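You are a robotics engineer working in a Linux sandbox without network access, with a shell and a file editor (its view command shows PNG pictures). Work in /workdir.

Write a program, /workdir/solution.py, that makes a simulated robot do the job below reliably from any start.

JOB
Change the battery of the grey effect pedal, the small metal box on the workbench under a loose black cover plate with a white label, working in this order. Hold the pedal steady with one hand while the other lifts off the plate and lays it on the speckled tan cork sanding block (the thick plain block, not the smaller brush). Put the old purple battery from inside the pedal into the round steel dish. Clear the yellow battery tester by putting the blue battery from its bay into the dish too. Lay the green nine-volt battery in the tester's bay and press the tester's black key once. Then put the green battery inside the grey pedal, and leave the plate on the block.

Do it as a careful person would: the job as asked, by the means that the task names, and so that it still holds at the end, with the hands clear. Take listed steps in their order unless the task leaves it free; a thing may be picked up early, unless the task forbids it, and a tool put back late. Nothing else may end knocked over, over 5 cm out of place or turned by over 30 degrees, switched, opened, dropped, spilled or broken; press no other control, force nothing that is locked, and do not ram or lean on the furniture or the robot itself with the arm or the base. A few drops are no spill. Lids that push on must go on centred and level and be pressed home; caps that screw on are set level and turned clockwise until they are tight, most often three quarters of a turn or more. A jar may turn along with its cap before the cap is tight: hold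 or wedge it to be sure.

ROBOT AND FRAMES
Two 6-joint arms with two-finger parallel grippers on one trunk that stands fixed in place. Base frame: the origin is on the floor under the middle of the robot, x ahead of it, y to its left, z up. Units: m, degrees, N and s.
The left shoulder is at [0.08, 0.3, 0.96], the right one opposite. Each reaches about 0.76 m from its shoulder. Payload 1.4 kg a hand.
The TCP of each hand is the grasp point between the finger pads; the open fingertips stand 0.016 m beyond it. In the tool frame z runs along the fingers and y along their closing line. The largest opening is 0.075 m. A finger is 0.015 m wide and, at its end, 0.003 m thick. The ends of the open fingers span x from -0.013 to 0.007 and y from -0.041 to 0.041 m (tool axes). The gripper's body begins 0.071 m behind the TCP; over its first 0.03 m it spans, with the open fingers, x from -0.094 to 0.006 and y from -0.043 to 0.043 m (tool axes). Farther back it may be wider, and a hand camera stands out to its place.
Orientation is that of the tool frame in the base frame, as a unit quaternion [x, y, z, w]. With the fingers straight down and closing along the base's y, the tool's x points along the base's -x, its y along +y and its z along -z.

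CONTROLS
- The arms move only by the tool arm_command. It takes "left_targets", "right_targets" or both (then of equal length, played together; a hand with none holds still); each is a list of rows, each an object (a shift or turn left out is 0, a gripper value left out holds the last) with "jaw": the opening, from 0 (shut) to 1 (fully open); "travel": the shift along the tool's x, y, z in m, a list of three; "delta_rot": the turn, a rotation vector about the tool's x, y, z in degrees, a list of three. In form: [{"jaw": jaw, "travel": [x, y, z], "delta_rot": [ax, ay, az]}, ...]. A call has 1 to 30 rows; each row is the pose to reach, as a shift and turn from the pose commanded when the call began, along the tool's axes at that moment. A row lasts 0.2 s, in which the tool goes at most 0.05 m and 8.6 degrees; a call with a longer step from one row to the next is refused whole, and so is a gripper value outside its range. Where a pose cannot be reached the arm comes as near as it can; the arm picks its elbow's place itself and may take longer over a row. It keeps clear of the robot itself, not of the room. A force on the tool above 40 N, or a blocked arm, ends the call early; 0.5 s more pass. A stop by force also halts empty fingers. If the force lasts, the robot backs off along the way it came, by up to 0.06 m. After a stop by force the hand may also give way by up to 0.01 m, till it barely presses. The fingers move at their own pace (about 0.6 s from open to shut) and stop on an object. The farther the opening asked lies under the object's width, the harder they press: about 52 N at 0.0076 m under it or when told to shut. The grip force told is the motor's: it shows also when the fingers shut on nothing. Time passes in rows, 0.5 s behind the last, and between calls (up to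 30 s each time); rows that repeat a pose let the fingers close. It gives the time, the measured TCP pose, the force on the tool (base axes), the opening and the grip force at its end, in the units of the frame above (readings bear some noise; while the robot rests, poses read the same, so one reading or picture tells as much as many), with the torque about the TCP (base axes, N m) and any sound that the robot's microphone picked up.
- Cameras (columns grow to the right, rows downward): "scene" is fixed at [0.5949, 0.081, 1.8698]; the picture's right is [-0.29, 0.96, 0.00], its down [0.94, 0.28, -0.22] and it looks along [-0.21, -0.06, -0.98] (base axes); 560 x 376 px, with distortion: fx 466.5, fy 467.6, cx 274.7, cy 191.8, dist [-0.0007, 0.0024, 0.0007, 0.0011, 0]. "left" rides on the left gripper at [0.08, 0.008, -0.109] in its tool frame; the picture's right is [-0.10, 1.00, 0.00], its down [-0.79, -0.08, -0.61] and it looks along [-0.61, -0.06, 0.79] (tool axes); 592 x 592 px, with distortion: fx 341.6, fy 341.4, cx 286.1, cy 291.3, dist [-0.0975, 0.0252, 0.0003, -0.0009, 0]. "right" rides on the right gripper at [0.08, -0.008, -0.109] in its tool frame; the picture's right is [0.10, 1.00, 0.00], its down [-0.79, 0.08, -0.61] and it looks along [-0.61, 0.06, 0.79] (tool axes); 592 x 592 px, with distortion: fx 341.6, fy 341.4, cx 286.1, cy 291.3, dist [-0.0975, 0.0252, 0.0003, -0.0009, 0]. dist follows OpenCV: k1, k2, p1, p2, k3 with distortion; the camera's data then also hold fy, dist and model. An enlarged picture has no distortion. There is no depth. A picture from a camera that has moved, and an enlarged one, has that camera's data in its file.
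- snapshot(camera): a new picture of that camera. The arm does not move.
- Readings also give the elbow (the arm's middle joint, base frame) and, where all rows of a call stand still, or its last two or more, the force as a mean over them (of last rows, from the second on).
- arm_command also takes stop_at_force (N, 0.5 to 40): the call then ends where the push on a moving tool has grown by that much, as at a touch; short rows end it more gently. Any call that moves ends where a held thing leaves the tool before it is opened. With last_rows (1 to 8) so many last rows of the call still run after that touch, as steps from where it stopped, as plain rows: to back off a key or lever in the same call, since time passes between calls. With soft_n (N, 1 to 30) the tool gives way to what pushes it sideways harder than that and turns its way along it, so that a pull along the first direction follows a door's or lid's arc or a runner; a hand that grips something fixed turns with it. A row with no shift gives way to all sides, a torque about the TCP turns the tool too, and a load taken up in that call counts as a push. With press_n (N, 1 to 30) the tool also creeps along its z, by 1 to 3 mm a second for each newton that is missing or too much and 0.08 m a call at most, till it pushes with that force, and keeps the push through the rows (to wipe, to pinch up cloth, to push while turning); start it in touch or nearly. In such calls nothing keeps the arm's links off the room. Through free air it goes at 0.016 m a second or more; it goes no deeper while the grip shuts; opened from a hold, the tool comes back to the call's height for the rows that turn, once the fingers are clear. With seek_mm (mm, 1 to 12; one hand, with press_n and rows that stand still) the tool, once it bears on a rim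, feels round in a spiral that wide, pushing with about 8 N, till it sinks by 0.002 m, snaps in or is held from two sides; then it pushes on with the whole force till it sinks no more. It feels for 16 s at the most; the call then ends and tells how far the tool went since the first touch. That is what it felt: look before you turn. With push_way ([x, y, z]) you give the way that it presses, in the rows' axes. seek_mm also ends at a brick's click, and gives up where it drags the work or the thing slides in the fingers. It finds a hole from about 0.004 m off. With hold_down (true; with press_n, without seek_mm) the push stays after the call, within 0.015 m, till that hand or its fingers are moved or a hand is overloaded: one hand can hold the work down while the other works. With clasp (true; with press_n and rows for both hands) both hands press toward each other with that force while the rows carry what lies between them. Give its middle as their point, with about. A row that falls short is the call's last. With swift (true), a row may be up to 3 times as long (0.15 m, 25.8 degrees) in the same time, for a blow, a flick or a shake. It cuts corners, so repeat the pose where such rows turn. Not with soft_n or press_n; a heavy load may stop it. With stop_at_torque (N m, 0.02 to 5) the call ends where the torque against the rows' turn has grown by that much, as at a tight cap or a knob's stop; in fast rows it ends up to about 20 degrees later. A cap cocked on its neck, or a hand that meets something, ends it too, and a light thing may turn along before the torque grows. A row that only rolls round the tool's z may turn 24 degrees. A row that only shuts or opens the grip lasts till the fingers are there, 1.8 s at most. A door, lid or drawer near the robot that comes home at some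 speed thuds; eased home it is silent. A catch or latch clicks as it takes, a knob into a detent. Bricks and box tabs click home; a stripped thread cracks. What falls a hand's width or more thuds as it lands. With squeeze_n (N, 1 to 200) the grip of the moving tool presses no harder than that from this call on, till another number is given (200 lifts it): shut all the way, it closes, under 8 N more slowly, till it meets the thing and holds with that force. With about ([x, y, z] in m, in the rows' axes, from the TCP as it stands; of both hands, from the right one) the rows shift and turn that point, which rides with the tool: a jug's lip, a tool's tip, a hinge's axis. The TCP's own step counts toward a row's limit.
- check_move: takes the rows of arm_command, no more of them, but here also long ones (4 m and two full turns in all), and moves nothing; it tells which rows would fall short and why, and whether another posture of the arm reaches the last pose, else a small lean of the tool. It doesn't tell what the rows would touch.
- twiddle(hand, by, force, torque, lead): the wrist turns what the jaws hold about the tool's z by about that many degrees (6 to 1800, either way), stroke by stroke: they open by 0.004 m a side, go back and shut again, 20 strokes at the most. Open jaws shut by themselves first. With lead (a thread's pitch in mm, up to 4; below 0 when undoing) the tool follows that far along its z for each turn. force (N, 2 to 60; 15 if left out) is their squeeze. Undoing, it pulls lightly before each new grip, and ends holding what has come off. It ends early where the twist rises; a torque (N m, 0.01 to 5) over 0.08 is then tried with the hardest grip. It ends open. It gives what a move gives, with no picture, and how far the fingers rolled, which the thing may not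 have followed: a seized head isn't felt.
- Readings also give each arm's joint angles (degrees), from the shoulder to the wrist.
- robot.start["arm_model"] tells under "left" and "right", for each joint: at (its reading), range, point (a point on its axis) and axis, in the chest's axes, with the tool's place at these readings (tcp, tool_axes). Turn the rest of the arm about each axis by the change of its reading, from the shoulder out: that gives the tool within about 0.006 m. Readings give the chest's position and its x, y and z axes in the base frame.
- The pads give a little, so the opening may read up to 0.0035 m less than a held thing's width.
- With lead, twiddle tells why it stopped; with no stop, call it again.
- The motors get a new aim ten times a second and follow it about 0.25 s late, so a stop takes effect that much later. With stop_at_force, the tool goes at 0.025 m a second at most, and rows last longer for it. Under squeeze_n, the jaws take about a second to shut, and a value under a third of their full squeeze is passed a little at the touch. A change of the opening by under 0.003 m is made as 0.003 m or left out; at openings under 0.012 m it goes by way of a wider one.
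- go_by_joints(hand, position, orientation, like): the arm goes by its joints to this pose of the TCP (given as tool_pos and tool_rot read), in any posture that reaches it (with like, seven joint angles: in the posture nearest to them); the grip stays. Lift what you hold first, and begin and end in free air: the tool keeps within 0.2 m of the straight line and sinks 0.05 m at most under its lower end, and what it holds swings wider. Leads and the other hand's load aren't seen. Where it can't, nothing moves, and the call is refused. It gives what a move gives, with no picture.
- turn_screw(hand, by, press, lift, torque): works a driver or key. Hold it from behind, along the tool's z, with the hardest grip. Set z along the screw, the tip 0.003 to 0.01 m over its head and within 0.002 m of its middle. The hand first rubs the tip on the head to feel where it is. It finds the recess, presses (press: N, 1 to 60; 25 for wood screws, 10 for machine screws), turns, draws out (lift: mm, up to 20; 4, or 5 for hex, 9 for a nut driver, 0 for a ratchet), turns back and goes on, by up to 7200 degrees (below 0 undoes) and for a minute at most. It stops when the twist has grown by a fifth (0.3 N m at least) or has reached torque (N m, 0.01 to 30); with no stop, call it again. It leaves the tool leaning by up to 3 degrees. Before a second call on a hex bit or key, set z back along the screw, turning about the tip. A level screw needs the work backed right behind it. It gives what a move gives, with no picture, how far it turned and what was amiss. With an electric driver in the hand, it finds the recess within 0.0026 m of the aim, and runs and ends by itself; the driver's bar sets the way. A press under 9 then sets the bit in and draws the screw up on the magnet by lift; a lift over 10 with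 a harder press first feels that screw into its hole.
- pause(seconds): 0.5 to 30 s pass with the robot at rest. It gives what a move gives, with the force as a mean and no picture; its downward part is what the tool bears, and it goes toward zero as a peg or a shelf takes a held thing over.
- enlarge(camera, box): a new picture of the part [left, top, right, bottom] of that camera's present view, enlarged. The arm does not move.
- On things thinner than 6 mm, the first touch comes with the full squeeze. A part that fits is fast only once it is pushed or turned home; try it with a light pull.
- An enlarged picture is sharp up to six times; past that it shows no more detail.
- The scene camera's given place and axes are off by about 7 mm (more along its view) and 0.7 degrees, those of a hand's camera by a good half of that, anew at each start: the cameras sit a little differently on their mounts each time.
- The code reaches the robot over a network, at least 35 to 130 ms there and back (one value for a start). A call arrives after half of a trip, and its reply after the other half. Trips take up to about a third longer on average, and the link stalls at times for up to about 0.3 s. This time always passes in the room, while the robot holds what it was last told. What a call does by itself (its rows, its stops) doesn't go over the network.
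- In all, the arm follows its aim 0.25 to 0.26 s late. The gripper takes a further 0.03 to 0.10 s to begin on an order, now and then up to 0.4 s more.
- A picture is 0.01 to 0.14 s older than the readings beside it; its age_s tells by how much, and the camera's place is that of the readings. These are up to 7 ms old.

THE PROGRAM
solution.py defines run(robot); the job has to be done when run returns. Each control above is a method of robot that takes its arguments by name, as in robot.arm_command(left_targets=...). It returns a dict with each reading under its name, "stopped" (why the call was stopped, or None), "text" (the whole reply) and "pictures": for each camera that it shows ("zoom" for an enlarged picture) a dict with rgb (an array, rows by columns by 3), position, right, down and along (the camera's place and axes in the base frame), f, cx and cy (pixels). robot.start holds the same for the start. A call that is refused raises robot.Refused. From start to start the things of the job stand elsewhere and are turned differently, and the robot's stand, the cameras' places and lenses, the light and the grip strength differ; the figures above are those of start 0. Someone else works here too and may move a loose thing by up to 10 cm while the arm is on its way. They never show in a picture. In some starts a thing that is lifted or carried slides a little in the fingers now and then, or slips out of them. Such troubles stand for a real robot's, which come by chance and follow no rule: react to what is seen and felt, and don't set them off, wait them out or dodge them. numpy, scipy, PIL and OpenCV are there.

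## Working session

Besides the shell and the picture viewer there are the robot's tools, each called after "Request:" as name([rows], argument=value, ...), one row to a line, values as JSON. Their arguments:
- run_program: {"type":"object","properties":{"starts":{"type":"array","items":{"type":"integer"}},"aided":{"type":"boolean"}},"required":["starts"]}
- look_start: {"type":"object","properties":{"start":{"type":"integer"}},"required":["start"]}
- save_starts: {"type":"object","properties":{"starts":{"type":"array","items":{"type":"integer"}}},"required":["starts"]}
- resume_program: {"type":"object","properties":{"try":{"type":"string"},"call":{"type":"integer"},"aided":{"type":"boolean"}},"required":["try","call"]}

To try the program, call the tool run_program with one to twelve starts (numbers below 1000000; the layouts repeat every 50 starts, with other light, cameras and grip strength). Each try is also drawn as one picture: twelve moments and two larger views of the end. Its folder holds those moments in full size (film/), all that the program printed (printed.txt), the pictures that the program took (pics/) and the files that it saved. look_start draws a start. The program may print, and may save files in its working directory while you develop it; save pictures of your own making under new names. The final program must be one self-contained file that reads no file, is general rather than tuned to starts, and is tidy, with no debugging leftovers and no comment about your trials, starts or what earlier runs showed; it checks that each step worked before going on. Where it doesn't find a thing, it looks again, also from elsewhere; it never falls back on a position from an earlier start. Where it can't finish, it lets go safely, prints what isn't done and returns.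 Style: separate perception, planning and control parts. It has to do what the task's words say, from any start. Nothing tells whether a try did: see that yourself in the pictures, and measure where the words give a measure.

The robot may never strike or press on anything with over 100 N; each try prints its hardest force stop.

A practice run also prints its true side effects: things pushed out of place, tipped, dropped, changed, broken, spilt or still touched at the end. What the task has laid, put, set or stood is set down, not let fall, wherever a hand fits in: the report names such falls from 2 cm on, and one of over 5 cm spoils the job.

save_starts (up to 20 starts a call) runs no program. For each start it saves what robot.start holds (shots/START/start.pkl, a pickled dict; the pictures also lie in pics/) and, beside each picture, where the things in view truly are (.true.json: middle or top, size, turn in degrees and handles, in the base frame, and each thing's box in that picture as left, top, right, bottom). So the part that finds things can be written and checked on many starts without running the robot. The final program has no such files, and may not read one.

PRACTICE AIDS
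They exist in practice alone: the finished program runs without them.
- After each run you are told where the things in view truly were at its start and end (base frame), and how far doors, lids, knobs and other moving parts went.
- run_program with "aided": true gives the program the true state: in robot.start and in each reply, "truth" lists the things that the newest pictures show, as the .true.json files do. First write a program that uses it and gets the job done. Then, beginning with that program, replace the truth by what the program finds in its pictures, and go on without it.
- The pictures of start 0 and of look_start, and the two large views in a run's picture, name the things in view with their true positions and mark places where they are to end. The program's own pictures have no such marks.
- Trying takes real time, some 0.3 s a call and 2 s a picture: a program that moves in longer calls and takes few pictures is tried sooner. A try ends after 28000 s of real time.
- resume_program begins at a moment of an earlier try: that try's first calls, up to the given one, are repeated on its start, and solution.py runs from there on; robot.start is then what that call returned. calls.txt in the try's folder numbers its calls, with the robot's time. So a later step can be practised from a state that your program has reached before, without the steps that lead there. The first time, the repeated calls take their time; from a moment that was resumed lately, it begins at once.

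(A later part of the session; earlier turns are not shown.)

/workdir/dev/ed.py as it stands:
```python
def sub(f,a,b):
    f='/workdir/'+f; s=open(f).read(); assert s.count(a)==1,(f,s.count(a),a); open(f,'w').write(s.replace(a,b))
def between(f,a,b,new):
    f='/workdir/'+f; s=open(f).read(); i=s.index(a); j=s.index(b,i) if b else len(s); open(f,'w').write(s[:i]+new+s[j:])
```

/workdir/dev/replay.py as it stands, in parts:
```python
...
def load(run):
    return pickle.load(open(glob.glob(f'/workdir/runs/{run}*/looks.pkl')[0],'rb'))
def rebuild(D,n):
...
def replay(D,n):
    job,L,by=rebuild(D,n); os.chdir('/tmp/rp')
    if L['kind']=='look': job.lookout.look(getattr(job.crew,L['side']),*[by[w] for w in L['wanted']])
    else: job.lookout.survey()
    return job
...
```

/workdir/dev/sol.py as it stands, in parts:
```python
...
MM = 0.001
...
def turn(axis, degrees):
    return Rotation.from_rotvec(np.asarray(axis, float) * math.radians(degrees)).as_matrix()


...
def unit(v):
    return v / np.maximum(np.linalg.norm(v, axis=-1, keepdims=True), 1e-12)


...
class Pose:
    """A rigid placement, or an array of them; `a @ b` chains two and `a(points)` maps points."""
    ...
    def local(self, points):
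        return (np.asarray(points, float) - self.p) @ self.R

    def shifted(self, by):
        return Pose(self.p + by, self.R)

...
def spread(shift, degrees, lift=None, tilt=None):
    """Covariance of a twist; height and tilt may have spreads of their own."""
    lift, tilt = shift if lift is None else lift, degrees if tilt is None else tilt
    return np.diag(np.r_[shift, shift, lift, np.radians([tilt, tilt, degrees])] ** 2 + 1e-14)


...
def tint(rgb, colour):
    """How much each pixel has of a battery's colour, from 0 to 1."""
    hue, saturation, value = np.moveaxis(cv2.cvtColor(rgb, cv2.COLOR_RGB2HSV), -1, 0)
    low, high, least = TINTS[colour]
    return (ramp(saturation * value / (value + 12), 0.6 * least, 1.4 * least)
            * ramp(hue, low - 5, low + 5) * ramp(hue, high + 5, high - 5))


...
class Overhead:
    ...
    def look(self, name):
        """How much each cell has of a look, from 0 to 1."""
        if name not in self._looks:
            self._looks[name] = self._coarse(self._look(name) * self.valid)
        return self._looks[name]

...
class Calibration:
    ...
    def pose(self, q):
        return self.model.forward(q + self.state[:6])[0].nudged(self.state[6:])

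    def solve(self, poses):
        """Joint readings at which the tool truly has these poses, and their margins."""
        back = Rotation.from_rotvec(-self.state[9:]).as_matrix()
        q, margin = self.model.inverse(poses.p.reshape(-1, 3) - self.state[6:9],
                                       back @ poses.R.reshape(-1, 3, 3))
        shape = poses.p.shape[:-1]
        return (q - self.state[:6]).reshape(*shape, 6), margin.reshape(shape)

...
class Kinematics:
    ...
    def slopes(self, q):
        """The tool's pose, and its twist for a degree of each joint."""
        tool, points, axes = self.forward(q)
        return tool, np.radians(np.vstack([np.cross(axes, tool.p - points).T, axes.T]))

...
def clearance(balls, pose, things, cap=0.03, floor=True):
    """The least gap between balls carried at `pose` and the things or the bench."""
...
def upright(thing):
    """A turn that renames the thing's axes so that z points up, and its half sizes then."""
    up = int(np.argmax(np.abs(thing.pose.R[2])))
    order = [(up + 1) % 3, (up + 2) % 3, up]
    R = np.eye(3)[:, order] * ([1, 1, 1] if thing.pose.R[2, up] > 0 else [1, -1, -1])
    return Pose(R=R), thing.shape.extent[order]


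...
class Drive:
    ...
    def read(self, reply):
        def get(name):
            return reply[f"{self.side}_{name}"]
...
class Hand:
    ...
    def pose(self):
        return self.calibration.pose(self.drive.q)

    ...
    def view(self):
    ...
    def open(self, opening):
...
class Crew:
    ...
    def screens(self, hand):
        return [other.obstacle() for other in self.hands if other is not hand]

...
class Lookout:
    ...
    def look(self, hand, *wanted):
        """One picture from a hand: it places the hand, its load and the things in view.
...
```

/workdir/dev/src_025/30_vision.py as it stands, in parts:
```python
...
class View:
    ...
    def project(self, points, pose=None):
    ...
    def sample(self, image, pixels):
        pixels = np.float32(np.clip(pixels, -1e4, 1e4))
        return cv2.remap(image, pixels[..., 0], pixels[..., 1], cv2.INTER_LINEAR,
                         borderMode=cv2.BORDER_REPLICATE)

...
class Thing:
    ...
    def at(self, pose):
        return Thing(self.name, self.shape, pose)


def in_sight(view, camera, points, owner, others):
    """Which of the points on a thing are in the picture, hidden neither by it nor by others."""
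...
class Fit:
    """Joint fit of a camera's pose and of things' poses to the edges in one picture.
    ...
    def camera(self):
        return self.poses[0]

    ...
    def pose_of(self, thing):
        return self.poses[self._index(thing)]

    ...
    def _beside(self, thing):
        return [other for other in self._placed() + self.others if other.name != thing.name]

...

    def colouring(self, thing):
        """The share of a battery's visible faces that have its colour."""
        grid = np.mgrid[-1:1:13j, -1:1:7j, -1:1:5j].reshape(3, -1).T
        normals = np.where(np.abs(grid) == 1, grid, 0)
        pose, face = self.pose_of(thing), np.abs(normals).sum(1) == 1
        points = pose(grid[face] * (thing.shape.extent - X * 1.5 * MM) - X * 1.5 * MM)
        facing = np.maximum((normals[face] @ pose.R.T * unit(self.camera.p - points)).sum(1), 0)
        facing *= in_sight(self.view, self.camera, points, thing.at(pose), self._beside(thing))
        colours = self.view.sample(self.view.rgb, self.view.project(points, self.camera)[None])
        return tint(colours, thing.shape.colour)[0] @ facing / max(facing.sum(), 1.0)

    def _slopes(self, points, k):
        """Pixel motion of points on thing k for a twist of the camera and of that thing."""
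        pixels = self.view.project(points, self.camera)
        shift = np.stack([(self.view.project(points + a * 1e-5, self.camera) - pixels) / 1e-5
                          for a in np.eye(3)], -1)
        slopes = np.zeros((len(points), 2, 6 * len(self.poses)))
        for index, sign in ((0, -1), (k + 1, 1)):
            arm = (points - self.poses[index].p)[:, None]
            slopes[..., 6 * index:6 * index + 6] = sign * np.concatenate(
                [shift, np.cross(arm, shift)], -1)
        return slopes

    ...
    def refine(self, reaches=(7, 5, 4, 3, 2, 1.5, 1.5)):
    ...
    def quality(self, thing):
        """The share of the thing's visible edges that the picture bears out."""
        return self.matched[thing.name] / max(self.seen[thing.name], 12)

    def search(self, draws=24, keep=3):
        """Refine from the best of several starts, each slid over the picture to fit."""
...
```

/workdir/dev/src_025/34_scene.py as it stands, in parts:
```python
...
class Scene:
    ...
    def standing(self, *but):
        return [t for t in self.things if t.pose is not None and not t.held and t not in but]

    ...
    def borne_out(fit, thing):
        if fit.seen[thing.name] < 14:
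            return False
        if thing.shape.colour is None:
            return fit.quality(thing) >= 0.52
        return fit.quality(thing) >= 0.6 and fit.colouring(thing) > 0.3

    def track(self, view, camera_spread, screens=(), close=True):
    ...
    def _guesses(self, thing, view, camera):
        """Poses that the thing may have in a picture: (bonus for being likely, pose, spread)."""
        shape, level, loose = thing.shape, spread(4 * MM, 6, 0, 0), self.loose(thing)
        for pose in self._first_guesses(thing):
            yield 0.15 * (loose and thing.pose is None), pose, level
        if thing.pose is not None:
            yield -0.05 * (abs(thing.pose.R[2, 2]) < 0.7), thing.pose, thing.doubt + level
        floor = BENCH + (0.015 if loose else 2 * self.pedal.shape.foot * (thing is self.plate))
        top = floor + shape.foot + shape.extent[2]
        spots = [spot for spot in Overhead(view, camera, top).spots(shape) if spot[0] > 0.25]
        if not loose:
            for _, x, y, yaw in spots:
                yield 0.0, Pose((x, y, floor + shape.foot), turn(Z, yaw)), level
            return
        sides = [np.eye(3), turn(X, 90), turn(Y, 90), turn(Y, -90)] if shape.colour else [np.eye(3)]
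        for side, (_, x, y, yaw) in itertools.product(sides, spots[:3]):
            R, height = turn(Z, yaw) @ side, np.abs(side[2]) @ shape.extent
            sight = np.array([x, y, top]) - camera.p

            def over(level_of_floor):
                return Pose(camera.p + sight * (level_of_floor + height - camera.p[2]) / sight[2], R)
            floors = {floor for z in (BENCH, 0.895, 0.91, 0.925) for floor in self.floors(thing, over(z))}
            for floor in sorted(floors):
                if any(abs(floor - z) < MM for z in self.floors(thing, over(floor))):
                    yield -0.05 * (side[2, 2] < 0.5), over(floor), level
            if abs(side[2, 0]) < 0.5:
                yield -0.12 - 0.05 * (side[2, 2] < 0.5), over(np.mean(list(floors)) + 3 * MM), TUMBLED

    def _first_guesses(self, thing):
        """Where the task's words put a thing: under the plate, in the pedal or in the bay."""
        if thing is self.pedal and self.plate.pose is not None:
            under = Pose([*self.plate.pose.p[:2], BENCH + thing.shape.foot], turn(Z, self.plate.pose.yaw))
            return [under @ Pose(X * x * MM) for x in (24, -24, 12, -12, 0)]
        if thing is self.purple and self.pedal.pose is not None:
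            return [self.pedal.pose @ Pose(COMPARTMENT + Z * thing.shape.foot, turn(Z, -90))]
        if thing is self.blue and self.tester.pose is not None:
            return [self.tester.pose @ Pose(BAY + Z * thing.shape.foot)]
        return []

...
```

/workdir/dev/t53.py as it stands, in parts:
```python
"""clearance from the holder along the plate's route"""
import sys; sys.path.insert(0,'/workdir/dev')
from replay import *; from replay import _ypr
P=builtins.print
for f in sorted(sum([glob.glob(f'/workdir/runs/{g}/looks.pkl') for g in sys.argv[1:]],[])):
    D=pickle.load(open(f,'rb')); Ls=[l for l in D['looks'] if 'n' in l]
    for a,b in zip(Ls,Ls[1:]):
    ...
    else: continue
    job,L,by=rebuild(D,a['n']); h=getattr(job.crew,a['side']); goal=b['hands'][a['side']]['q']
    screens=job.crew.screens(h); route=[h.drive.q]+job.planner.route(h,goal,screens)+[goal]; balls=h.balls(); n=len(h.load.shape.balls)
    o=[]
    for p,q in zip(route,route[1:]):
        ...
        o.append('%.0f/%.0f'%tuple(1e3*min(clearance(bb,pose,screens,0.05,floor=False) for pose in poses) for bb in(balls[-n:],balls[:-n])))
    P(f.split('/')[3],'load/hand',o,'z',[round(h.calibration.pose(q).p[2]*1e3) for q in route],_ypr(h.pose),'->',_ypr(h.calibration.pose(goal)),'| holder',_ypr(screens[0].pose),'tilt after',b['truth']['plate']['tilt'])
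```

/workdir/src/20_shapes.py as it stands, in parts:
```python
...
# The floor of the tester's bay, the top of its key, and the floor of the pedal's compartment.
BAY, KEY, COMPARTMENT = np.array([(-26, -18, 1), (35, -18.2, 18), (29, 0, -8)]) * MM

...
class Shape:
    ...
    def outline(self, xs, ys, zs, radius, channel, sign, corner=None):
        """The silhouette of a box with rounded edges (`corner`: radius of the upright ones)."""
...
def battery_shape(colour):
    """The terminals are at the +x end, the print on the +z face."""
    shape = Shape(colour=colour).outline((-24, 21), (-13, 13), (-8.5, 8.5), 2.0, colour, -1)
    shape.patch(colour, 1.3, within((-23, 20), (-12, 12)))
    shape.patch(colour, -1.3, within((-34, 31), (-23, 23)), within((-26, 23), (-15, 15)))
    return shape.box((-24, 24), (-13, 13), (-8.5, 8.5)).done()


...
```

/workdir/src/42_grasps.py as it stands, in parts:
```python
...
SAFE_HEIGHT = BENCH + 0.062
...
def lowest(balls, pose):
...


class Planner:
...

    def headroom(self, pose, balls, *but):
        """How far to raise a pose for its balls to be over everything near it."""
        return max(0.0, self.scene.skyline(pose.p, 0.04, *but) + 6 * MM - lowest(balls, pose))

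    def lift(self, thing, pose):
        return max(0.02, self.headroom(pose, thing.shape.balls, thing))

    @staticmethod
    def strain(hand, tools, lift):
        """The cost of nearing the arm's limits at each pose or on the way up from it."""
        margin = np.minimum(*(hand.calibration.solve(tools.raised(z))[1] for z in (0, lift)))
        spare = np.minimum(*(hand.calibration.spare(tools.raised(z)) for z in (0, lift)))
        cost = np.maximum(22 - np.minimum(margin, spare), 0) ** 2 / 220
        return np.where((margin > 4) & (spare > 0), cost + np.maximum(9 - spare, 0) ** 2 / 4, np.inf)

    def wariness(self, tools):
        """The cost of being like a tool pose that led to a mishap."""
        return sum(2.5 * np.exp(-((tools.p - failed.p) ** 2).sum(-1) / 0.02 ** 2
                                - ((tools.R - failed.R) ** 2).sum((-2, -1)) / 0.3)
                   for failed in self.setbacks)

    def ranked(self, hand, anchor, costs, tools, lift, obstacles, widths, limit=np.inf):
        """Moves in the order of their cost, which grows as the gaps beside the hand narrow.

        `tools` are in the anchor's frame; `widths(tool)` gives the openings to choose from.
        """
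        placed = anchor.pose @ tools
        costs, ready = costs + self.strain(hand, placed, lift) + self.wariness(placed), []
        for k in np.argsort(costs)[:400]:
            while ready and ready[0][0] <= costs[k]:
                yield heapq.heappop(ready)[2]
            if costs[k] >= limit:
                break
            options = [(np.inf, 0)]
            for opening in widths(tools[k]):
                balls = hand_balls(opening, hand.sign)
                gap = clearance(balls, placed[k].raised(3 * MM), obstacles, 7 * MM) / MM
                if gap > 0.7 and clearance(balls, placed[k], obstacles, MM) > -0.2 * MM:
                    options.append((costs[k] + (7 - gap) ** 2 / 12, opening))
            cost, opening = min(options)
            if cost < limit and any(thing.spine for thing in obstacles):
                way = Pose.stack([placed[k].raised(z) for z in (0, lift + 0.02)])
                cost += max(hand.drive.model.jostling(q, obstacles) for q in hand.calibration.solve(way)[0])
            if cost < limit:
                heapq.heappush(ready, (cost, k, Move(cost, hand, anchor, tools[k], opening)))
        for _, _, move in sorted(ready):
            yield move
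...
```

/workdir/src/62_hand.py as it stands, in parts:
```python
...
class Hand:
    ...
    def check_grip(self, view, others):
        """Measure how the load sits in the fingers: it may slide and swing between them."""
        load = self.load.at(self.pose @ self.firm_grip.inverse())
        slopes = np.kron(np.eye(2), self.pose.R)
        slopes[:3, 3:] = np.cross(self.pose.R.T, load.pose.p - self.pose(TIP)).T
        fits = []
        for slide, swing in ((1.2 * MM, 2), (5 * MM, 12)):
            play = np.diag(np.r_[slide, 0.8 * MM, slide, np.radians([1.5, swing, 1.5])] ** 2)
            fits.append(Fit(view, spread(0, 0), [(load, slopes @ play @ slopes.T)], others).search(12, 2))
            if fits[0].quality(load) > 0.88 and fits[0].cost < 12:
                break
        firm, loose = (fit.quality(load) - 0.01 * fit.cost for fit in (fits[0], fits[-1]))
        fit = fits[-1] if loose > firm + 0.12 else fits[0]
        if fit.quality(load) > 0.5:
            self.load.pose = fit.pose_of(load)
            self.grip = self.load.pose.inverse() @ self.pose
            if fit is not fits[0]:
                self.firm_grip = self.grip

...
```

```bash
cd /workdir; cp -r src dev/src_028; cat > /tmp/e2.py <<'EOF'
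import sys; sys.path.insert(0,'/workdir/dev')
from ed import *
sub('src/20_shapes.py','''outline((-24, 21), (-13, 13), (-8.5, 8.5), 2.0, colour, -1)''','''outline((-23.6, 20.5), (-12.7, 12.7), (-8.3, 8.3), 2.0, colour, -1)''')
sub('src/20_shapes.py','''(-26, -18, 1), (35''','''(-27, -18, 1), (35''')
s=open('/workdir/src/42_grasps.py').read()
i=s.index('    @staticmethod\n    def route(')
s=s[:i]+'''    @staticmethod
    def route(hand, goal, screens):
        """Joint waypoints to a place above `goal`, over the things and clear of the other hand.

        To gain room, the hand may first back away from the other one, and cross higher up.
        """
        balls, calibration, best = hand.balls(), hand.calibration, (np.inf, None)
        away = unit((hand.pose.p - screens[0].pose.p) * [1, 1, 0])

        def risen(q, height):
            while lowest(balls, calibration.pose(q)) < height and q[1] > -60:
                q = q - np.eye(6)[1] * 0.4
            return q

        def squeeze(a, b):
            poses = [calibration.pose(q) for q in np.linspace(a, b, 2 + int(np.abs(b - a).max() / 3))]
            gaps = [clearance(balls, pose, screens, 0.015, floor=False) for pose in poses]
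            return np.mean((0.015 - np.array(gaps)) ** 2) / MM ** 2 * np.abs(b - a).max()

        for rise, back in sorted(itertools.product(np.arange(7) * 0.02, (0, 0.025, 0.05)), key=sum):
            cost, height = (rise + back) / MM, SAFE_HEIGHT + rise
            if cost >= best[0]:
                break
            start, margin = calibration.solve(hand.pose.shifted(away * back)) if back else (hand.drive.q, 9)
            way = [start, risen(start, height), risen(goal, height), risen(goal, SAFE_HEIGHT)]
            crossing = [calibration.pose(q) for q in np.linspace(way[1], way[2], 15)]
            cost += 100 * max(0.0, SAFE_HEIGHT - 2 * MM - min(lowest(balls, pose) for pose in crossing)) / MM
            cost += sum(map(squeeze, [hand.drive.q, *way], way))
            if cost < best[0] and margin > 5 and (not back or lowest(balls, hand.pose) > SAFE_HEIGHT - 0.012):
                best = cost, way
        return best[1]
'''
open('/workdir/src/42_grasps.py','w').write(s)
EOF
python3 /tmp/e2.py; dev/build.sh dev/dbg.py; cd dev; sed -i "s/screens=job.crew.screens(h); route=/screens=job.crew.screens(h); t0=time.time(); route=/; s/'tilt after',b\['truth'\]\['plate'\]\['tilt'\])/'%.1fs'%(time.time()-t0),'back %.0f'%(h.pose.gap(h.calibration.pose(route[1]))[0]*1e3))/" t53.py; OMP_NUM_THREADS=1 timeout 550 python3 t53.py '020*' '025*' '028*'
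```

```text
020_start22 load/hand ['11/34', '9/34', '9/25', '50/50', '50/50'] z [947, 947, 960, 964, 964, 962] yaw -0 pitch 29 roll 2 -> yaw -61 pitch 32 roll 5 | holder yaw 90 pitch 50 roll -0 0.6s back 0
020_start23 load/hand ['12/28', '27/50', '27/45', '50/50', '50/50'] z [956, 956, 982, 987, 964, 964] yaw -0 pitch 25 roll 2 -> yaw -85 pitch 24 roll 6 | holder yaw 90 pitch 35 roll 1 0.2s back 25
020_start24 load/hand ['12/19', '28/43', '28/47', '50/50', '50/50'] z [953, 953, 982, 986, 963, 963] yaw 0 pitch 19 roll 1 -> yaw -98 pitch 19 roll 5 | holder yaw 90 pitch 50 roll -0 0.2s back 25
020_start25 load/hand ['7/22', '23/45', '23/47', '50/50', '50/50'] z [952, 952, 961, 960, 960, 958] yaw -1 pitch 34 roll 1 -> yaw 6 pitch 38 roll -0 | holder yaw 52 pitch 45 roll -0 0.5s back 25
020_start26 load/hand ['14/19', '35/44', '35/46', '50/50', '50/50'] z [951, 951, 962, 965, 965, 961] yaw -0 pitch 17 roll 2 -> yaw -106 pitch 17 roll 6 | holder yaw 89 pitch 51 roll 0 0.1s back 25
020_start27 load/hand ['10/18', '32/43', '32/41', '50/50', '50/50'] z [960, 960, 963, 962, 962, 962] yaw -0 pitch 20 roll 1 -> yaw -40 pitch 23 roll 2 | holder yaw 90 pitch 50 roll 1 0.1s back 25
020_start28 load/hand ['12/21', '30/46', '30/49', '50/50', '50/50'] z [959, 959, 982, 985, 965, 965] yaw -2 pitch 21 roll 1 -> yaw -84 pitch 22 roll 5 | holder yaw 89 pitch 51 roll -1 0.1s back 25
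020_start29 load/hand ['8/20', '30/45', '30/38', '50/50', '50/50'] z [956, 956, 961, 963, 963, 963] yaw -1 pitch 19 roll 1 -> yaw -57 pitch 23 roll 5 | holder yaw 90 pitch 55 roll 0 0.5s back 25
020_start30 load/hand ['1/20', '18/44', '18/46', '50/50', '50/50'] z [954, 954, 963, 961, 961, 956] yaw -1 pitch 33 roll 2 -> yaw 10 pitch 37 roll 0 | holder yaw 52 pitch 40 roll 0 0.5s back 25
025_start12 load/hand ['8/21', '24/43', '24/44', '50/50', '50/50'] z [950, 950, 961, 963, 963, 963] yaw 0 pitch 29 roll 2 -> yaw 53 pitch 30 roll -4 | holder yaw 61 pitch 47 roll -1 0.4s back 25
025_start31 load/hand ['8/27', '24/49', '24/50', '50/50', '50/50'] z [949, 949, 961, 960, 960, 957] yaw -1 pitch 32 roll 3 -> yaw 0 pitch 36 roll 1 | holder yaw 61 pitch 46 roll -0 0.4s back 25
025_start32 load/hand ['9/25', '25/48', '25/50', '50/50', '50/50'] z [952, 952, 961, 960, 960, 958] yaw -1 pitch 34 roll 2 -> yaw 25 pitch 37 roll -2 | holder yaw 52 pitch 51 roll 1 0.2s back 25
025_start33 load/hand ['8/21', '26/43', '26/48', '50/50', '50/50'] z [954, 954, 962, 961, 961, 956] yaw -2 pitch 27 roll 3 -> yaw 32 pitch 28 roll -1 | holder yaw 61 pitch 46 roll -0 0.4s back 25
025_start35 load/hand ['11/7', '25/32', '25/41', '50/50', '50/50'] z [957, 957, 982, 989, 965, 962] yaw -1 pitch 25 roll 0 -> yaw -92 pitch 25 roll 8 | holder yaw 59 pitch 56 roll -1 0.7s back 25
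025_start37 load/hand ['12/18', '31/43', '31/45', '50/50', '50/50'] z [955, 955, 961, 960, 960, 958] yaw 0 pitch 29 roll 2 -> yaw 12 pitch 33 roll -1 | holder yaw 61 pitch 56 roll -0 0.1s back 25
025_start39 load/hand ['13/27', '34/50', '34/50', '50/50', '50/50'] z [952, 952, 962, 965, 965, 962] yaw -29 pitch 24 roll 0 -> yaw -105 pitch 25 roll 8 | holder yaw 62 pitch 40 roll 0 0.1s back 25
025_start4 load/hand ['12/17', '29/41', '29/46', '50/50', '50/50'] z [954, 954, 964, 961, 961, 958] yaw -6 pitch 29 roll 3 -> yaw -32 pitch 33 roll 3 | holder yaw 54 pitch 56 roll -0 0.1s back 25
028_start12 load/hand ['8/16', '23/39', '23/42', '50/50', '50/50'] z [950, 950, 960, 964, 964, 962] yaw -0 pitch 28 roll 1 -> yaw 54 pitch 28 roll -4 | holder yaw 53 pitch 41 roll -0 0.2s back 25
028_start31 load/hand ['2/19', '16/43', '16/45', '50/50', '50/50'] z [951, 951, 960, 961, 961, 959] yaw 0 pitch 34 roll 1 -> yaw -0 pitch 38 roll -1 | holder yaw 53 pitch 46 roll -0 0.5s back 25
028_start35 load/hand ['5/19', '19/50', '19/50', '50/50', '50/50'] z [952, 952, 1001, 1011, 966, 961] yaw -1 pitch 33 roll 2 -> yaw -92 pitch 33 roll 9 | holder yaw 52 pitch 45 roll 0 0.7s back 50
028_start39 load/hand ['5/30', '19/50', '21/50', '50/50', '50/50'] z [954, 954, 1024, 1027, 967, 967] yaw 1 pitch 40 roll 1 -> yaw -105 pitch 40 roll 4 | holder yaw 54 pitch 45 roll -0 0.6s back 50
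028_start4 load/hand ['5/29', '20/50', '20/50', '50/50', '50/50'] z [952, 952, 962, 959, 959, 957] yaw 0 pitch 39 roll 1 -> yaw -31 pitch 42 roll 1 | holder yaw 53 pitch 46 roll 0 0.5s back 25
028_start50 load/hand ['4/20', '18/44', '18/46', '50/50', '50/50'] z [953, 953, 962, 961, 961, 961] yaw -1 pitch 34 roll 1 -> yaw 21 pitch 36 roll -2 | holder yaw 52 pitch 45 roll -0 0.5s back 25
028_start51 load/hand ['0/19', '13/42', '13/48', '50/50', '50/50'] z [953, 953, 979, 986, 964, 956] yaw 0 pitch 32 roll 2 -> yaw -86 pitch 33 roll 4 | holder yaw 54 pitch 46 roll -0 0.7s back 25
028_start53 load/hand ['4/28', '17/50', '17/50', '50/50', '50/50'] z [950, 950, 1003, 1008, 968, 968] yaw -0 pitch 39 roll 2 -> yaw -94 pitch 40 roll 10 | holder yaw 53 pitch 46 roll -0 0.7s back 50
028_start56 load/hand ['3/16', '19/39', '19/41', '50/50', '50/50'] z [952, 952, 961, 966, 966, 960] yaw -1 pitch 29 roll 1 -> yaw 70 pitch 29 roll -8 | holder yaw 53 pitch 46 roll -0 0.6s back 25
```

```bash
cd /workdir; cat > /tmp/e3.py <<'EOF'
import sys; sys.path.insert(0,'/workdir/dev')
from ed import *
sub('src/42_grasps.py','def squeeze(a, b):','def intrusion(a, b):')
sub('src/42_grasps.py','sum(map(squeeze, ','sum(map(intrusion, ')
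between('src/30_vision.py','    def colouring(self, thing):','    def _slopes(self, points, k):','''    def colouring(self, thing):
        """The share of a battery's visible faces that have its colour, and the share of all its
        faces that have it although another thing should hide them."""
        grid = np.mgrid[-1:1:13j, -1:1:7j, -1:1:5j].reshape(3, -1).T
        normals = np.where(np.abs(grid) == 1, grid, 0)
        pose, face = self.pose_of(thing), np.abs(normals).sum(1) == 1
        points = pose(grid[face] * (thing.shape.extent - X * 1.5 * MM) - X * 1.5 * MM)
        facing = np.maximum((normals[face] @ pose.R.T * unit(self.camera.p - points)).sum(1), 0)
        beside = self._beside(thing)
        facing *= in_sight(self.view, self.camera, points, thing.at(pose), [t for t in beside if t.spine])
        shown = in_sight(self.view, self.camera, points, thing.at(pose), beside)
        colours = self.view.sample(self.view.rgb, self.view.project(points, self.camera)[None])
        tinted = tint(colours, thing.shape.colour)[0] * facing
        return tinted @ shown / max(facing @ shown, 1.0), tinted @ ~shown / max(facing.sum(), 1.0)

''')
sub('src/34_scene.py','''        return fit.quality(thing) >= 0.6 and fit.colouring(thing) > 0.3
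''','''        colour, leak = fit.colouring(thing)
        return fit.quality(thing) >= 0.6 and colour > 0.3 and leak < 0.12
''')
EOF
cat dev/ed.py; python3 /tmp/e3.py; dev/build.sh dev/dbg.py; grep -n "def _slopes(self, points, k)" src/30_vision.py; cd dev; cat > t54.py <<'EOF'
"""leak of batteries as believed after each look"""
import sys; sys.path.insert(0,'/workdir/dev')
from replay import *
P=builtins.print; out=[]
for f in sorted(sum([glob.glob(f'/workdir/runs/{g}/looks.pkl') for g in sys.argv[1:]],[])):
    D=pickle.load(open(f,'rb')); Ls=[l for l in D['looks'] if 'n' in l]; o=[]
    for a,b in zip(Ls,Ls[1:]):
        if a['kind']!='look' or not a['wanted'] or 'batt' not in a['wanted'][0]: continue
        job,L,by=rebuild(D,a['n']); h=getattr(job.crew,a['side']); h.calibration.state=b['hands'][a['side']]['state']
        for k,p in a['after']: by[k].pose=p and Pose(*p)
        t=by[a['wanted'][0]]
        if t.pose is None or t.pose.p[2]<0.895: continue
        fit=Fit(h.view(),spread(0,0),[(t,t.doubt)],job.scene.standing(t)+job.crew.screens(h)).refine((2,1.5)); c,l=fit.colouring(t)
        out.append((a['truth'][t.name]['tilt']>5,l))
        if l>0.05 or out[-1][0]: o.append(f"{t.name[:3]}{a['n']} q{fit.quality(t):.2f}/{fit.seen[t.name]} c{c:.2f} l{l:.2f} tilt {np.degrees(np.arccos(abs(t.pose.R[2,2]))):.0f}/{a['truth'][t.name]['tilt']}")
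    if o: P(f.split('/')[3],'; '.join(o))
out=np.array(out); P(len(out),np.percentile(out[out[:,0]==0,1],[50,90,99,100])*100)
EOF
OMP_NUM_THREADS=1 timeout 550 python3 t54.py '019*' '020*' '021*' '025*' '028*'
```

```text
def sub(f,a,b):
    f='/workdir/'+f; s=open(f).read(); assert s.count(a)==1,(f,s.count(a),a); open(f,'w').write(s.replace(a,b))
def between(f,a,b,new):
    f='/workdir/'+f; s=open(f).read(); i=s.index(a); j=s.index(b,i) if b else len(s); open(f,'w').write(s[:i]+new+s[j:])
225:    def _slopes(self, points, k):bash:  8927 Killed                     OMP_NUM_THREADS=1 timeout 550 python3 t54.py '019*' '020*' '021*' '025*' '028*'
```

```bash
cd /workdir/dev; sed -i 's/^from replay import \*$/from replay import *; from replay import _fits/; s/        job,L,by=rebuild/        _fits.clear(); job,L,by=rebuild/' t54.py; OMP_NUM_THREADS=1 timeout 550 python3 -u t54.py '019*' '020*' '021*' '025*' '028*'
```

```text
019_start15 pur68 q0.88/23 c0.79 l0.06 tilt 0/0
019_start16 pur83 q0.89/22 c0.75 l0.07 tilt 0/0
019_start17 pur78 q0.78/22 c0.70 l0.05 tilt 0/0; gre150 q0.91/37 c0.85 l0.00 tilt 0/8; gre163 q0.91/37 c0.83 l0.00 tilt 0/8; gre166 q0.68/37 c0.76 l0.00 tilt 0/8; gre168 q0.45/38 c0.28 l0.00 tilt 0/8
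019_start18 pur71 q0.84/22 c0.77 l0.06 tilt 0/0; pur73 q0.92/22 c0.73 l0.06 tilt 0/0
019_start19 pur74 q0.91/31 c0.62 l0.06 tilt 0/0
019_start20 pur59 q0.90/31 c0.79 l0.08 tilt 0/0; pur61 q0.91/29 c0.73 l0.07 tilt 0/0
019_start21 pur69 q0.87/31 c0.72 l0.08 tilt 0/0
019_start7 pur72 q0.84/27 c0.78 l0.06 tilt 0/0; pur74 q0.85/25 c0.77 l0.06 tilt 0/0; pur76 q0.85/25 c0.74 l0.05 tilt 0/0
020_start22 pur65 q0.86/28 c0.70 l0.06 tilt 0/0
020_start23 pur80 q0.94/29 c0.79 l0.08 tilt 0/0; pur82 q0.97/29 c0.79 l0.07 tilt 0/0; pur88 q0.94/25 c0.70 l0.06 tilt 0/0
020_start24 pur71 q0.85/25 c0.72 l0.05 tilt 0/0
020_start25 blu135 q0.62/41 c0.93 l0.00 tilt 81/90; blu137 q0.73/37 c0.95 l0.00 tilt 81/90; blu144 q0.94/48 c1.00 l0.00 tilt 83/90; blu147 q0.82/48 c1.00 l0.00 tilt 85/90; blu149 q0.83/48 c1.00 l0.00 tilt 85/90; blu151 q0.86/48 c1.00 l0.00 tilt 85/90; blu194 q0.83/48 c1.00 l0.00 tilt 83/90
020_start26 pur72 q0.94/27 c0.71 l0.07 tilt 0/0; pur74 q0.96/25 c0.65 l0.05 tilt 0/0; gre156 q0.83/37 c0.86 l0.05 tilt 0/0
020_start27 pur75 q0.91/25 c0.69 l0.06 tilt 0/0
020_start28 pur74 q0.91/27 c0.69 l0.07 tilt 0/0
020_start29 pur64 q0.89/25 c0.77 l0.06 tilt 0/0
020_start30 pur74 q0.82/23 c0.71 l0.06 tilt 0/0
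021_start32 pur87 q0.58/8 c0.97 l0.06 tilt 0/0
021_start33 pur73 q0.87/22 c0.74 l0.07 tilt 0/0; pur81 q0.61/8 c0.97 l0.05 tilt 0/0
021_start34 pur72 q0.87/25 c0.77 l0.06 tilt 0/0
021_start35 pur85 q0.85/25 c0.78 l0.06 tilt 0/0
021_start38 pur74 q0.87/22 c0.79 l0.06 tilt 0/0
025_start12 pur87 q0.90/27 c0.79 l0.06 tilt 0/0
025_start33 pur75 q0.84/26 c0.78 l0.05 tilt 0/0; pur77 q0.87/21 c0.74 l0.06 tilt 0/0
025_start37 gre175 q0.89/37 c0.90 l0.00 tilt 0/8; gre184 q0.88/37 c0.91 l0.00 tilt 0/8; gre187 q0.67/48 c0.86 l0.00 tilt 0/8; gre189 q0.53/45 c0.81 l0.00 tilt 0/8
028_start12 pur100 q0.89/27 c0.78 l0.06 tilt 0/0
028_start4 pur65 q0.77/22 c0.73 l0.05 tilt 0/0
028_start50 pur65 q0.89/21 c0.74 l0.06 tilt 0/0
028_start51 gre193 q0.73/23 c0.80 l0.00 tilt 0/21; gre204 q0.74/23 c0.84 l0.00 tilt 0/21; gre207 q0.88/48 c1.00 l0.00 tilt 29/21; gre211 q0.70/23 c0.80 l0.00 tilt 0/21; gre213 q0.41/31 c0.62 l0.00 tilt 90/21; gre217 q0.85/23 c0.88 l0.00 tilt 0/21; gre219 q0.59/28 c1.00 l0.00 tilt 0/21; gre221 q0.12/26 c0.99 l0.00 tilt 0/21; gre226 q0.78/23 c0.81 l0.00 tilt 0/21; gre228 q0.40/31 c0.62 l0.00 tilt 90/21; gre232 q0.83/23 c0.88 l0.00 tilt 0/21; gre234 q0.44/34 c0.76 l0.00 tilt 0/21; gre236 q0.36/33 c0.76 l0.00 tilt 0/21; gre239 q0.89/48 c1.00 l0.00 tilt 32/21; gre244 q0.70/23 c0.79 l0.00 tilt 0/21; gre246 q0.82/27 c0.99 l0.00 tilt 73/21; gre250 q0.70/23 c0.78 l0.00 tilt nan/21; gre252 q0.71/43 c0.73 l0.00 tilt 19/21; gre256 q0.80/37 c0.82 l0.00 tilt 19/21; gre258 q0.09/48 c0.03 l0.00 tilt 19/21; gre260 q0.70/48 c0.71 l0.00 tilt 19/21; gre265 q0.79/47 c1.00 l0.00 tilt 34/21; gre270 q0.84/23 c0.85 l0.00 tilt nan/21
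028_start56 pur66 q0.82/22 c0.75 l0.06 tilt 0/0
793 [0.  3.1 6.7 7.6]/workdir/dev/t54.py:15: RuntimeWarning: invalid value encountered in arccos
  if l>0.05 or out[-1][0]: o.append(f"{t.name[:3]}{a['n']} q{fit.quality(t):.2f}/{fit.seen[t.name]} c{c:.2f} l{l:.2f} tilt {np.degrees(np.arccos(abs(t.pose.R[2,2]))):.0f}/{a['truth'][t.name]['tilt']}")
```

```bash
cd /workdir; cp dev/src_028/30_vision.py src/30_vision.py; cp dev/src_028/34_scene.py src/34_scene.py; cat > /tmp/e4.py <<'EOF'
import sys; sys.path.insert(0,'/workdir/dev')
from ed import *
sub('src/34_scene.py','''            yield -0.05 * (abs(thing.pose.R[2, 2]) < 0.7), thing.pose, thing.doubt + level
''','''            yield -0.05 * (abs(thing.pose.R[2, 2]) < 0.7), thing.pose, thing.doubt + level
            for pose in self._leanings(thing, camera) if shape.colour else ():
                yield -0.04, pose, spread(3 * MM, 6, 1.5 * MM, 4)
''')
sub('src/34_scene.py','''    def _first_guesses(self, thing):''','''    def _leanings(self, thing, camera):
        """Poses on the line of sight to a battery in which both its sides rest on something."""
        others, balls, axes = self.standing(thing), thing.shape.balls, upright(thing)[0]
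        level = turn(Z, (thing.pose @ axes).yaw)
        step = unit(camera.p - thing.pose.p) * MM
        for k, sign in itertools.product((0, 1), (1, -1)):
            side, rests = axes.local(balls[:, :3])[:, 1 - k], []
            for angle in range(8, 40, 4):
                pose = Pose(thing.pose.p - 8 * step, turn(level[:, k], sign * angle) @ level @ axes.R.T)
                while clearance(balls, pose, others) < -0.3 * MM:
                    pose = pose.shifted(step)
                gap = max(clearance(balls[half], pose, others) for half in (side > MM, side < -MM))
                rests.append((gap, angle, pose))
            if min(rests)[0] < 2 * MM:
                yield min(rests)[2]

    def _first_guesses(self, thing):''')
sub('src/62_hand.py','''        fits = []
        for slide, swing in ((1.2 * MM, 2), (5 * MM, 12)):
            play = np.diag(np.r_[slide, 0.8 * MM, slide, np.radians([1.5, swing, 1.5])] ** 2)
            fits.append(Fit(view, spread(0, 0), [(load, slopes @ play @ slopes.T)], others).search(12, 2))
''','''        # One picture tells distances worst, so the pick may have been off along the line of sight.
        depth, fits = np.r_[unit(load.pose.p - view.pose.p) * 2 * MM, 0, 0, 0], []
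        for slide, swing in ((1.2 * MM, 2), (5 * MM, 12)):
            play = np.diag(np.r_[slide, 0.8 * MM, slide, np.radians([1.5, swing, 1.5])] ** 2)
            doubt = slopes @ play @ slopes.T + np.outer(depth, depth)
            fits.append(Fit(view, spread(0, 0), [(load, doubt)], others).search(12, 2))
''')
EOF
python3 /tmp/e4.py; dev/build.sh dev/dbg.py; cd dev; cat > t55.py <<'EOF'
"""replay looks that want a battery: tilt and error against truth. args: run:n,n,... or glob (then inspect-like looks in containers)"""
import sys; sys.path.insert(0,'/workdir/dev')
import replay; from replay import *; from replay import _fits
replay._out=open(os.devnull,'w'); P=builtins.print
def one(D,n,seq=None):
    job,L,by=rebuild(D,n); os.chdir('/tmp/rp'); t=by[L['wanted'][0]]
    if seq: t.pose,t.doubt,t.trust=seq.pose,seq.doubt,min(seq.trust,t.trust)
    t0=time.time(); seen=job.lookout.look(getattr(job.crew,L['side']),t); T=L['truth']
    ref=min((by[k] for k in('tester','pedal','dish')),key=lambda r:np.linalg.norm(r.pose.p-t.pose.p))
    e=(t.pose.p-T[t.name]['centre']-ref.pose.p+T[ref.name]['centre'])*1e3
    return t,t in seen,e,np.degrees(np.arccos(min(1,abs(t.pose.R[2,2])))),T[t.name]['tilt'],time.time()-t0
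for arg in sys.argv[1:]:
    if ':' in arg:
        run,ns=arg.split(':'); D=load(run); t=None
        for n in map(int,ns.split(',')):
            t,s,e,a,b,dt=one(D,n,t); P(run,n,t.name[:3],'seen' if s else 'NOT',e,'tilt %.0f/%d trust %.2f %.1fs'%(a,b,t.trust,dt))
        continue
    for f in sorted(glob.glob(f'/workdir/runs/{arg}/looks.pkl')):
        D=pickle.load(open(f,'rb')); o=[]
        for l in D['looks']:
            if l.get('n') and l['kind']=='look' and l['wanted'] and 'batt' in l['wanted'][0] and l.get('trust',{}).get(l['wanted'][0])==0 and l['truth'][l['wanted'][0]]['centre'][2]>0.895:
                t,s,e,a,b,dt=one(D,l['n']); o.append(f"{t.name[:1]}{l['n']}:{t.trust*100:.0f}"+('' if s else ' NOT')+(f' {e} {a:.0f}/{b}' if abs(a-b)>3 or b>3 or np.abs(e).max()>3 else ''))
        P(f.split('/')[3],' '.join(o))
EOF
OMP_NUM_THREADS=1 timeout 550 python3 -u t55.py 028_start51:193,204,207,211,213,217,219,221,226,228,232,234,236,239,244,246,250,252,256,258,260,265,270 019_start17:150,163,166,168 025_start37:175,184,187,189
```

```text
  look #193 right 7.8s/m35 corr [ 0.3 -1.1 -0.3  0.3 -0.5  0.1] ped 0.88/240 e[ 3.1 -1.2 -0. ]0 | tes 0.88/220 e[ 3.2 -0.5  0. ]-0 | gre 0.85/37 e[ 4.5 -0.3 -0. ]-2
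028_start51 193 gre seen [ 1.3  0.2 -0. ] tilt 16/21 trust 0.85 8.1s
  look #204 right 0.9s/m33 corr [ 1.  -1.4  1.1  0.1  0.1 -0.1] ped 0.87/265 e[ 2.9 -1.  -0. ]0 | tes 0.88/220 e[ 3.4 -0.2  0. ]-0 | gre 0.87/37 e[ 4.5 -0.2  0. ]-2
028_start51 204 gre seen [ 1.1 -0.   0. ] tilt 16/21 trust 0.87 1.0s
  look #207 right 6.1s/m59 corr [-0.7 -0.3  1.2 -0.   0.2  0.1] ped 0.87/207 e[ 3.4 -0.8 -0. ]1 | tes 0.81/220 e[ 3.5 -0.2  0. ]-0 | dis? 0.40/13 e[ 2.4 -3.9 -0. ] | gre 0.95/48 e[ 2.4 -0.8 -0.6]-2
028_start51 207 gre seen [-1.1 -0.6 -0.6] tilt 29/21 trust 0.95 6.2s
  look #211 right 5.1s/m34 corr [ 0.6  0.  -0.6  0.1 -0.1 -0. ] ped 0.85/236 e[ 3. -1. -0.]0 | tes 0.87/220 e[ 3.2 -0.3  0. ]-0 | gre 0.85/37 e[ 3.3 -0.9  1. ]-2
028_start51 211 gre seen [ 0.2 -0.6  1. ] tilt 17/21 trust 0.85 5.3s
  look #213 right 2.4s/m60 corr [-0.6 -0.2  0.1 -0.1  0.2  0.1] ped 0.83/203 e[ 3.4 -1.  -0. ]0 | tes 0.81/220 e[ 3.3 -0.3  0. ]-0 | dis? 0.27/25 e[ 2.4 -3.9 -0. ] | gre 0.97/37 e[ 3.4 -1.  -1.1]-4
028_start51 213 gre seen [ 0.1 -0.6 -1.1] tilt 27/21 trust 0.97 2.5s
  look #217 right 6.0s/m25 corr [ 0.4  0.3 -1.5  0.2 -0.2 -0. ] ped 0.88/220 e[ 3.2 -1.3 -0. ]0 | tes 0.87/220 e[ 3.5 -0.2  0. ]-0 | gre 0.92/37 e[ 3.5 -0.9  1.4]-1
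028_start51 217 gre seen [-0.  -0.6  1.4] tilt 16/21 trust 0.92 6.2s
  look #219 right 0.8s/m72 corr [-0.4 -1.1  1.4 -0.3  0.1 -0. ] ped 0.72/172 e[ 3.4 -1.  -0. ]1 | tes 0.71/175 e[ 2.9 -0.3  0. ]-0 | gre 0.95/48 e[ 4.  -0.8  0.6]-1
028_start51 219 gre seen [ 1.1 -0.4  0.6] tilt 17/21 trust 0.95 0.8s
  look #221 right 0.7s/m71 corr [-0.2  0.7  0.5 -0.1  0.1 -0. ] ped 0.55/101 e[ 2.9 -1.4 -0. ]1 | tes 0.66/95 e[ 2.1 -0.   0. ]-0 | gre 0.88/48 e[ 4.6 -0.5  0.4]-1
028_start51 221 gre seen [ 2.5 -0.5  0.4] tilt 17/21 trust 0.89 0.8s
  look #226 right 0.7s/m34 corr [ 0.2 -0.3 -0.   0.2 -0.1 -0.2] ped 0.86/241 e[ 3.  -1.1 -0. ]0 | tes 0.88/220 e[ 3.  -0.1  0. ]-0 | gre 0.86/37 e[ 4.  -0.4  0.4]-1
028_start51 226 gre seen [ 0.9 -0.3  0.4] tilt 16/21 trust 0.86 0.8s
  look #228 right 6.2s/m59 corr [-0.7 -0.1  0.6 -0.1  0.2  0.1] ped 0.86/205 e[ 3.2 -0.9 -0. ]0 | tes 0.81/220 e[ 2.8 -0.3  0. ]-0 | dis? 0.34/16 e[ 2.4 -3.9 -0. ] | gre 0.90/28 e[-2.9 -0.8 -4.8]-2
028_start51 228 gre seen [-5.7 -0.5 -4.8] tilt 79/21 trust 0.90 6.3s
  look #232 right 6.4s/m24 corr [ 0.4  0.1 -1.8  0.1 -0.1 -0. ] ped 0.89/219 e[ 2.9 -1.2 -0. ]-0 | tes 0.88/220 e[ 2.8 -0.   0. ]-0 | gre 0.83/23 e[ 6.9  2.1 -4.5]-1
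028_start51 232 gre seen [ 4.   2.1 -4.5] tilt 0/21 trust 0.83 6.6s
  look #234 right 5.4s/m40 corr [-0.1 -0.3  1.5 -0.1  0.2  0.2] ped 0.84/207 e[ 3.  -0.9 -0. ]-0 | tes 0.87/220 e[ 2.8 -0.2  0. ]-0 | dis? 0.31/31 e[ 2.4 -3.9 -0. ] | gre? 0.17/37 e[ 6.9  2.1 -4.5]-1
028_start51 234 gre NOT [ 4.1  2.3 -4.5] tilt 0/21 trust 0.83 5.5s
  look #236 right 6.3s/m40 corr [ 0.1  0.3 -0.  -0.1 -0.  -0. ] ped 0.90/146 e[ 2.9 -1.1 -0. ]-0 | tes 0.82/212 e[ 2.7 -0.5  0. ]-0 | dis? 0.39/15 e[ 2.4 -3.9 -0. ] | gre 0.92/48 e[ 1.  -0.6 -0.8]-1
028_start51 236 gre seen [-1.7 -0.2 -0.8] tilt 33/21 trust 0.92 6.7s
  look #239 right 0.8s/m40 corr [-0.9  1.6 -0.1 -0.  -0.   0.1] ped 0.90/138 e[ 3.5 -1.6 -0. ]-0 | tes 0.81/210 e[ 2.9 -0.9  0. ]-0 | gre 0.95/34 e[ 1.2 -1.1 -0.8]-1
028_start51 239 gre seen [-1.6 -0.2 -0.8] tilt 33/21 trust 0.95 0.9s
  look #244 right 6.0s/m33 corr [ 0.8 -1.4 -0.4  0.1 -0.1 -0.2] ped 0.85/235 e[ 2.9 -1.8 -0. ]-0 | tes 0.89/220 e[ 2.7 -0.7  0. ]-0 | gre 0.84/37 e[ 3.2 -1.1  0.8]-1
028_start51 244 gre seen [ 0.5 -0.3  0.8] tilt 17/21 trust 0.84 6.1s
  look #246 right 0.9s/m70 corr [-1.5 -1.4  0.7  0.2 -0.1  0.1] ped 0.74/212 e[ 3.5 -1.5 -0. ]1 | tes 0.73/177 e[ 2.3 -0.9  0. ]-1 | gre 0.97/48 e[ 3.7 -1.2  0.2]-1
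028_start51 246 gre seen [ 1.4 -0.3  0.2] tilt 18/21 trust 0.97 0.9s
  look #250 right 4.9s/m34 corr [ 1.   0.7 -0.8 -0.  -0.   0. ] ped 0.87/231 e[ 3.2 -1.4 -0. ]0 | tes 0.88/220 e[ 2.7 -0.5  0. ]-1 | gre 0.24/16 e[ 3.6 -0.9  0.3]-1
028_start51 250 gre seen [ 1.  -0.4  0.3] tilt 18/21 trust 0.82 4.9s
  look #252 right 5.7s/m40 corr [-0.4 -0.2  0.6 -0.1  0.2  0. ] ped 0.84/191 e[ 3.2 -1.3 -0. ]-0 | tes 0.86/220 e[ 2.7 -0.6  0. ]-0 | dis? 0.17/25 e[ 2.4 -3.9 -0. ] | gre 0.16/37 e[ 3.6 -0.6  0.3]-1
028_start51 252 gre seen [ 0.9 -0.   0.3] tilt 18/21 trust 0.74 5.8s
  look #256 right 5.6s/m34 corr [ 0.4  0.2 -0.6  0.1 -0.1 -0.1] ped 0.84/236 e[ 3.1 -1.5 -0. ]-0 | tes 0.87/220 e[ 2.8 -0.3  0. ]-0 | gre 0.21/15 e[ 3.7 -0.6  0.3]-1
028_start51 256 gre seen [ 0.8 -0.3  0.3] tilt 18/21 trust 0.84 5.7s
  look #258 right 9.5s/m28 corr [-0.1 -0.1  1.6 -0.   0.2  0. ] ped? 0.19/166 e[ 3.1 -1.3 -0. ]-0 | tes? 0.13/198 e[ 2.9 -0.3  0. ]-0 | gre 0.71/48 e[-12.3  -5.4  -9.2]0
028_start51 258 gre seen [-15.2  -5.1  -9.2] tilt 26/21 trust 0.71 9.6s
  look #260 right 6.0s/m28 corr [-0.5  0.   0.3 -0.1 -0.2  0.1] ped 0.91/139 e[ 5.4 -1.1 -0. ]-0 | tes 0.87/211 e[ 4.8 -0.3  0. ]-0 | gre 0.73/48 e[ 4.7 -0.4  1.2]-2
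028_start51 260 gre seen [-0.1 -0.1  1.2] tilt 18/21 trust 0.73 6.1s
  look #265 right 10.0s/m27 corr [0. 0. 0. 0. 0. 0.] ped? 0.26/136 e[ 5.  -1.3 -0. ]-1 | tes? 0.05/198 e[ 4.2 -0.4  0. ]-0 | gre? 0.02/30 e[ 4.7 -0.4  1.2]-2
028_start51 265 gre NOT [0.6 0.1 1.2] tilt 18/21 trust 0.62 10.2s
  look #270 right 0.9s/m29 corr [ 9.9  4.   8.4  0.5 -0.8 -0. ] ped 0.90/238 e[12.3  2.2 -0. ]0 | tes 0.85/220 e[12.5  2.9  0. ]-1 | gre 0.90/37 e[12.1  2.3  1.3]-2
028_start51 270 gre seen [-0.5 -0.6  1.3] tilt 18/21 trust 0.90 1.0s
  look #150 right 1.0s/m11 corr [ 0.3 -1.1 -1.4  0.2  0.3 -0. ] ped 0.88/163 e[ 7.1  1.2 -0. ]-1 | tes 0.88/220 e[5.8 2.5 0. ]-1 | pur 0.72/23 e[ 8.4  2.6 -0. ]-1 | gre 0.91/37 e[ 7.7  3.3 -3.5]3
019_start17 150 gre seen [ 2.   0.8 -3.5] tilt 0/8 trust 0.91 1.1s
  look #163 right 1.0s/m10 corr [ 0.8 -0.9 -0.4 -0.2 -0.1 -0. ] ped 0.88/151 e[ 7.   1.3 -0. ]-2 | tes 0.89/220 e[5.4 2.1 0. ]-1 | pur 0.79/18 e[8.5 2.9 0. ]-1 | gre 0.92/37 e[ 7.3  3.1 -3.5]3
019_start17 163 gre seen [ 2.   1.  -3.5] tilt 0/8 trust 0.92 1.0s
  look #166 right 0.7s/m14 corr [-0.1 -0.  -0.3 -0.2 -0.4  0.3] ped 0.71/108 e[ 7.6  1.3 -0. ]-1 | tes 0.91/157 e[6.8 2.1 0. ]-1 | gre 0.68/37 e[ 5.7  3.4 -3.4]2
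019_start17 166 gre seen [-1.1  1.3 -3.4] tilt 0/8 trust 0.92 0.8s
  look #168 right 4.9s/m15 corr [ 0.1 -0.   0.2 -0.  -0.   0. ] ped 0.73/101 e[ 7.7  1.3 -0. ]-2 | tes 0.90/153 e[7.  2.2 0. ]-1 | gre? 0.03/37 e[ 5.7  3.4 -3.4]2
019_start17 168 gre NOT [-1.3  1.2 -3.4] tilt 0/8 trust 0.92 5.0s
  look #175 right 0.7s/m22 corr [ 1.5 -0.9 -0.7  0.5  0.3  0.1] ped 0.86/159 e[-16.1   5.2  -0. ]0 | tes 0.90/217 e[-14.2   7.    0. ]0 | gre 0.88/37 e[-11.3   7.   -3.4]6
025_start37 175 gre seen [ 2.9 -0.  -3.4] tilt 0/8 trust 0.88 0.8s
  look #184 right 0.8s/m20 corr [ 0.4 -0.6 -1.4  0.2  0.   0.1] ped 0.85/152 e[-16.1   5.5  -0. ]-0 | tes 0.90/215 e[-14.4   6.6   0. ]1 | gre 0.87/37 e[-11.4   7.2  -3.4]6
025_start37 184 gre seen [ 3.   0.6 -3.4] tilt 0/8 trust 0.87 0.9s
  look #187 right 0.9s/m51 corr [-1.1 -0.8  0.2 -0.1 -0.2  0.2] ped 0.89/104 e[-16.   6.  -0.]0 | tes 0.85/187 e[-14.8   6.6   0. ]1 | dis 0.56/36 e[-17.5   6.9   0. ] | gre 0.64/46 e[-10.6   6.8  -3.2]6
025_start37 187 gre seen [ 4.2  0.2 -3.2] tilt 0/8 trust 0.87 1.0s
  look #189 right 4.9s/m50 corr [ 0.3 -0.   0.6 -0.  -0.1 -0.2] ped 0.79/96 e[-15.9   5.8  -0. ]0 | tes 0.79/180 e[-15.1   6.4   0. ]1 | dis 0.67/25 e[-18.    7.1  -0. ] | gre? 0.13/34 e[-10.6   6.8  -3.2]6
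025_start37 189 gre NOT [ 4.5  0.4 -3.2] tilt 0/8 trust 0.87 5.0s
```

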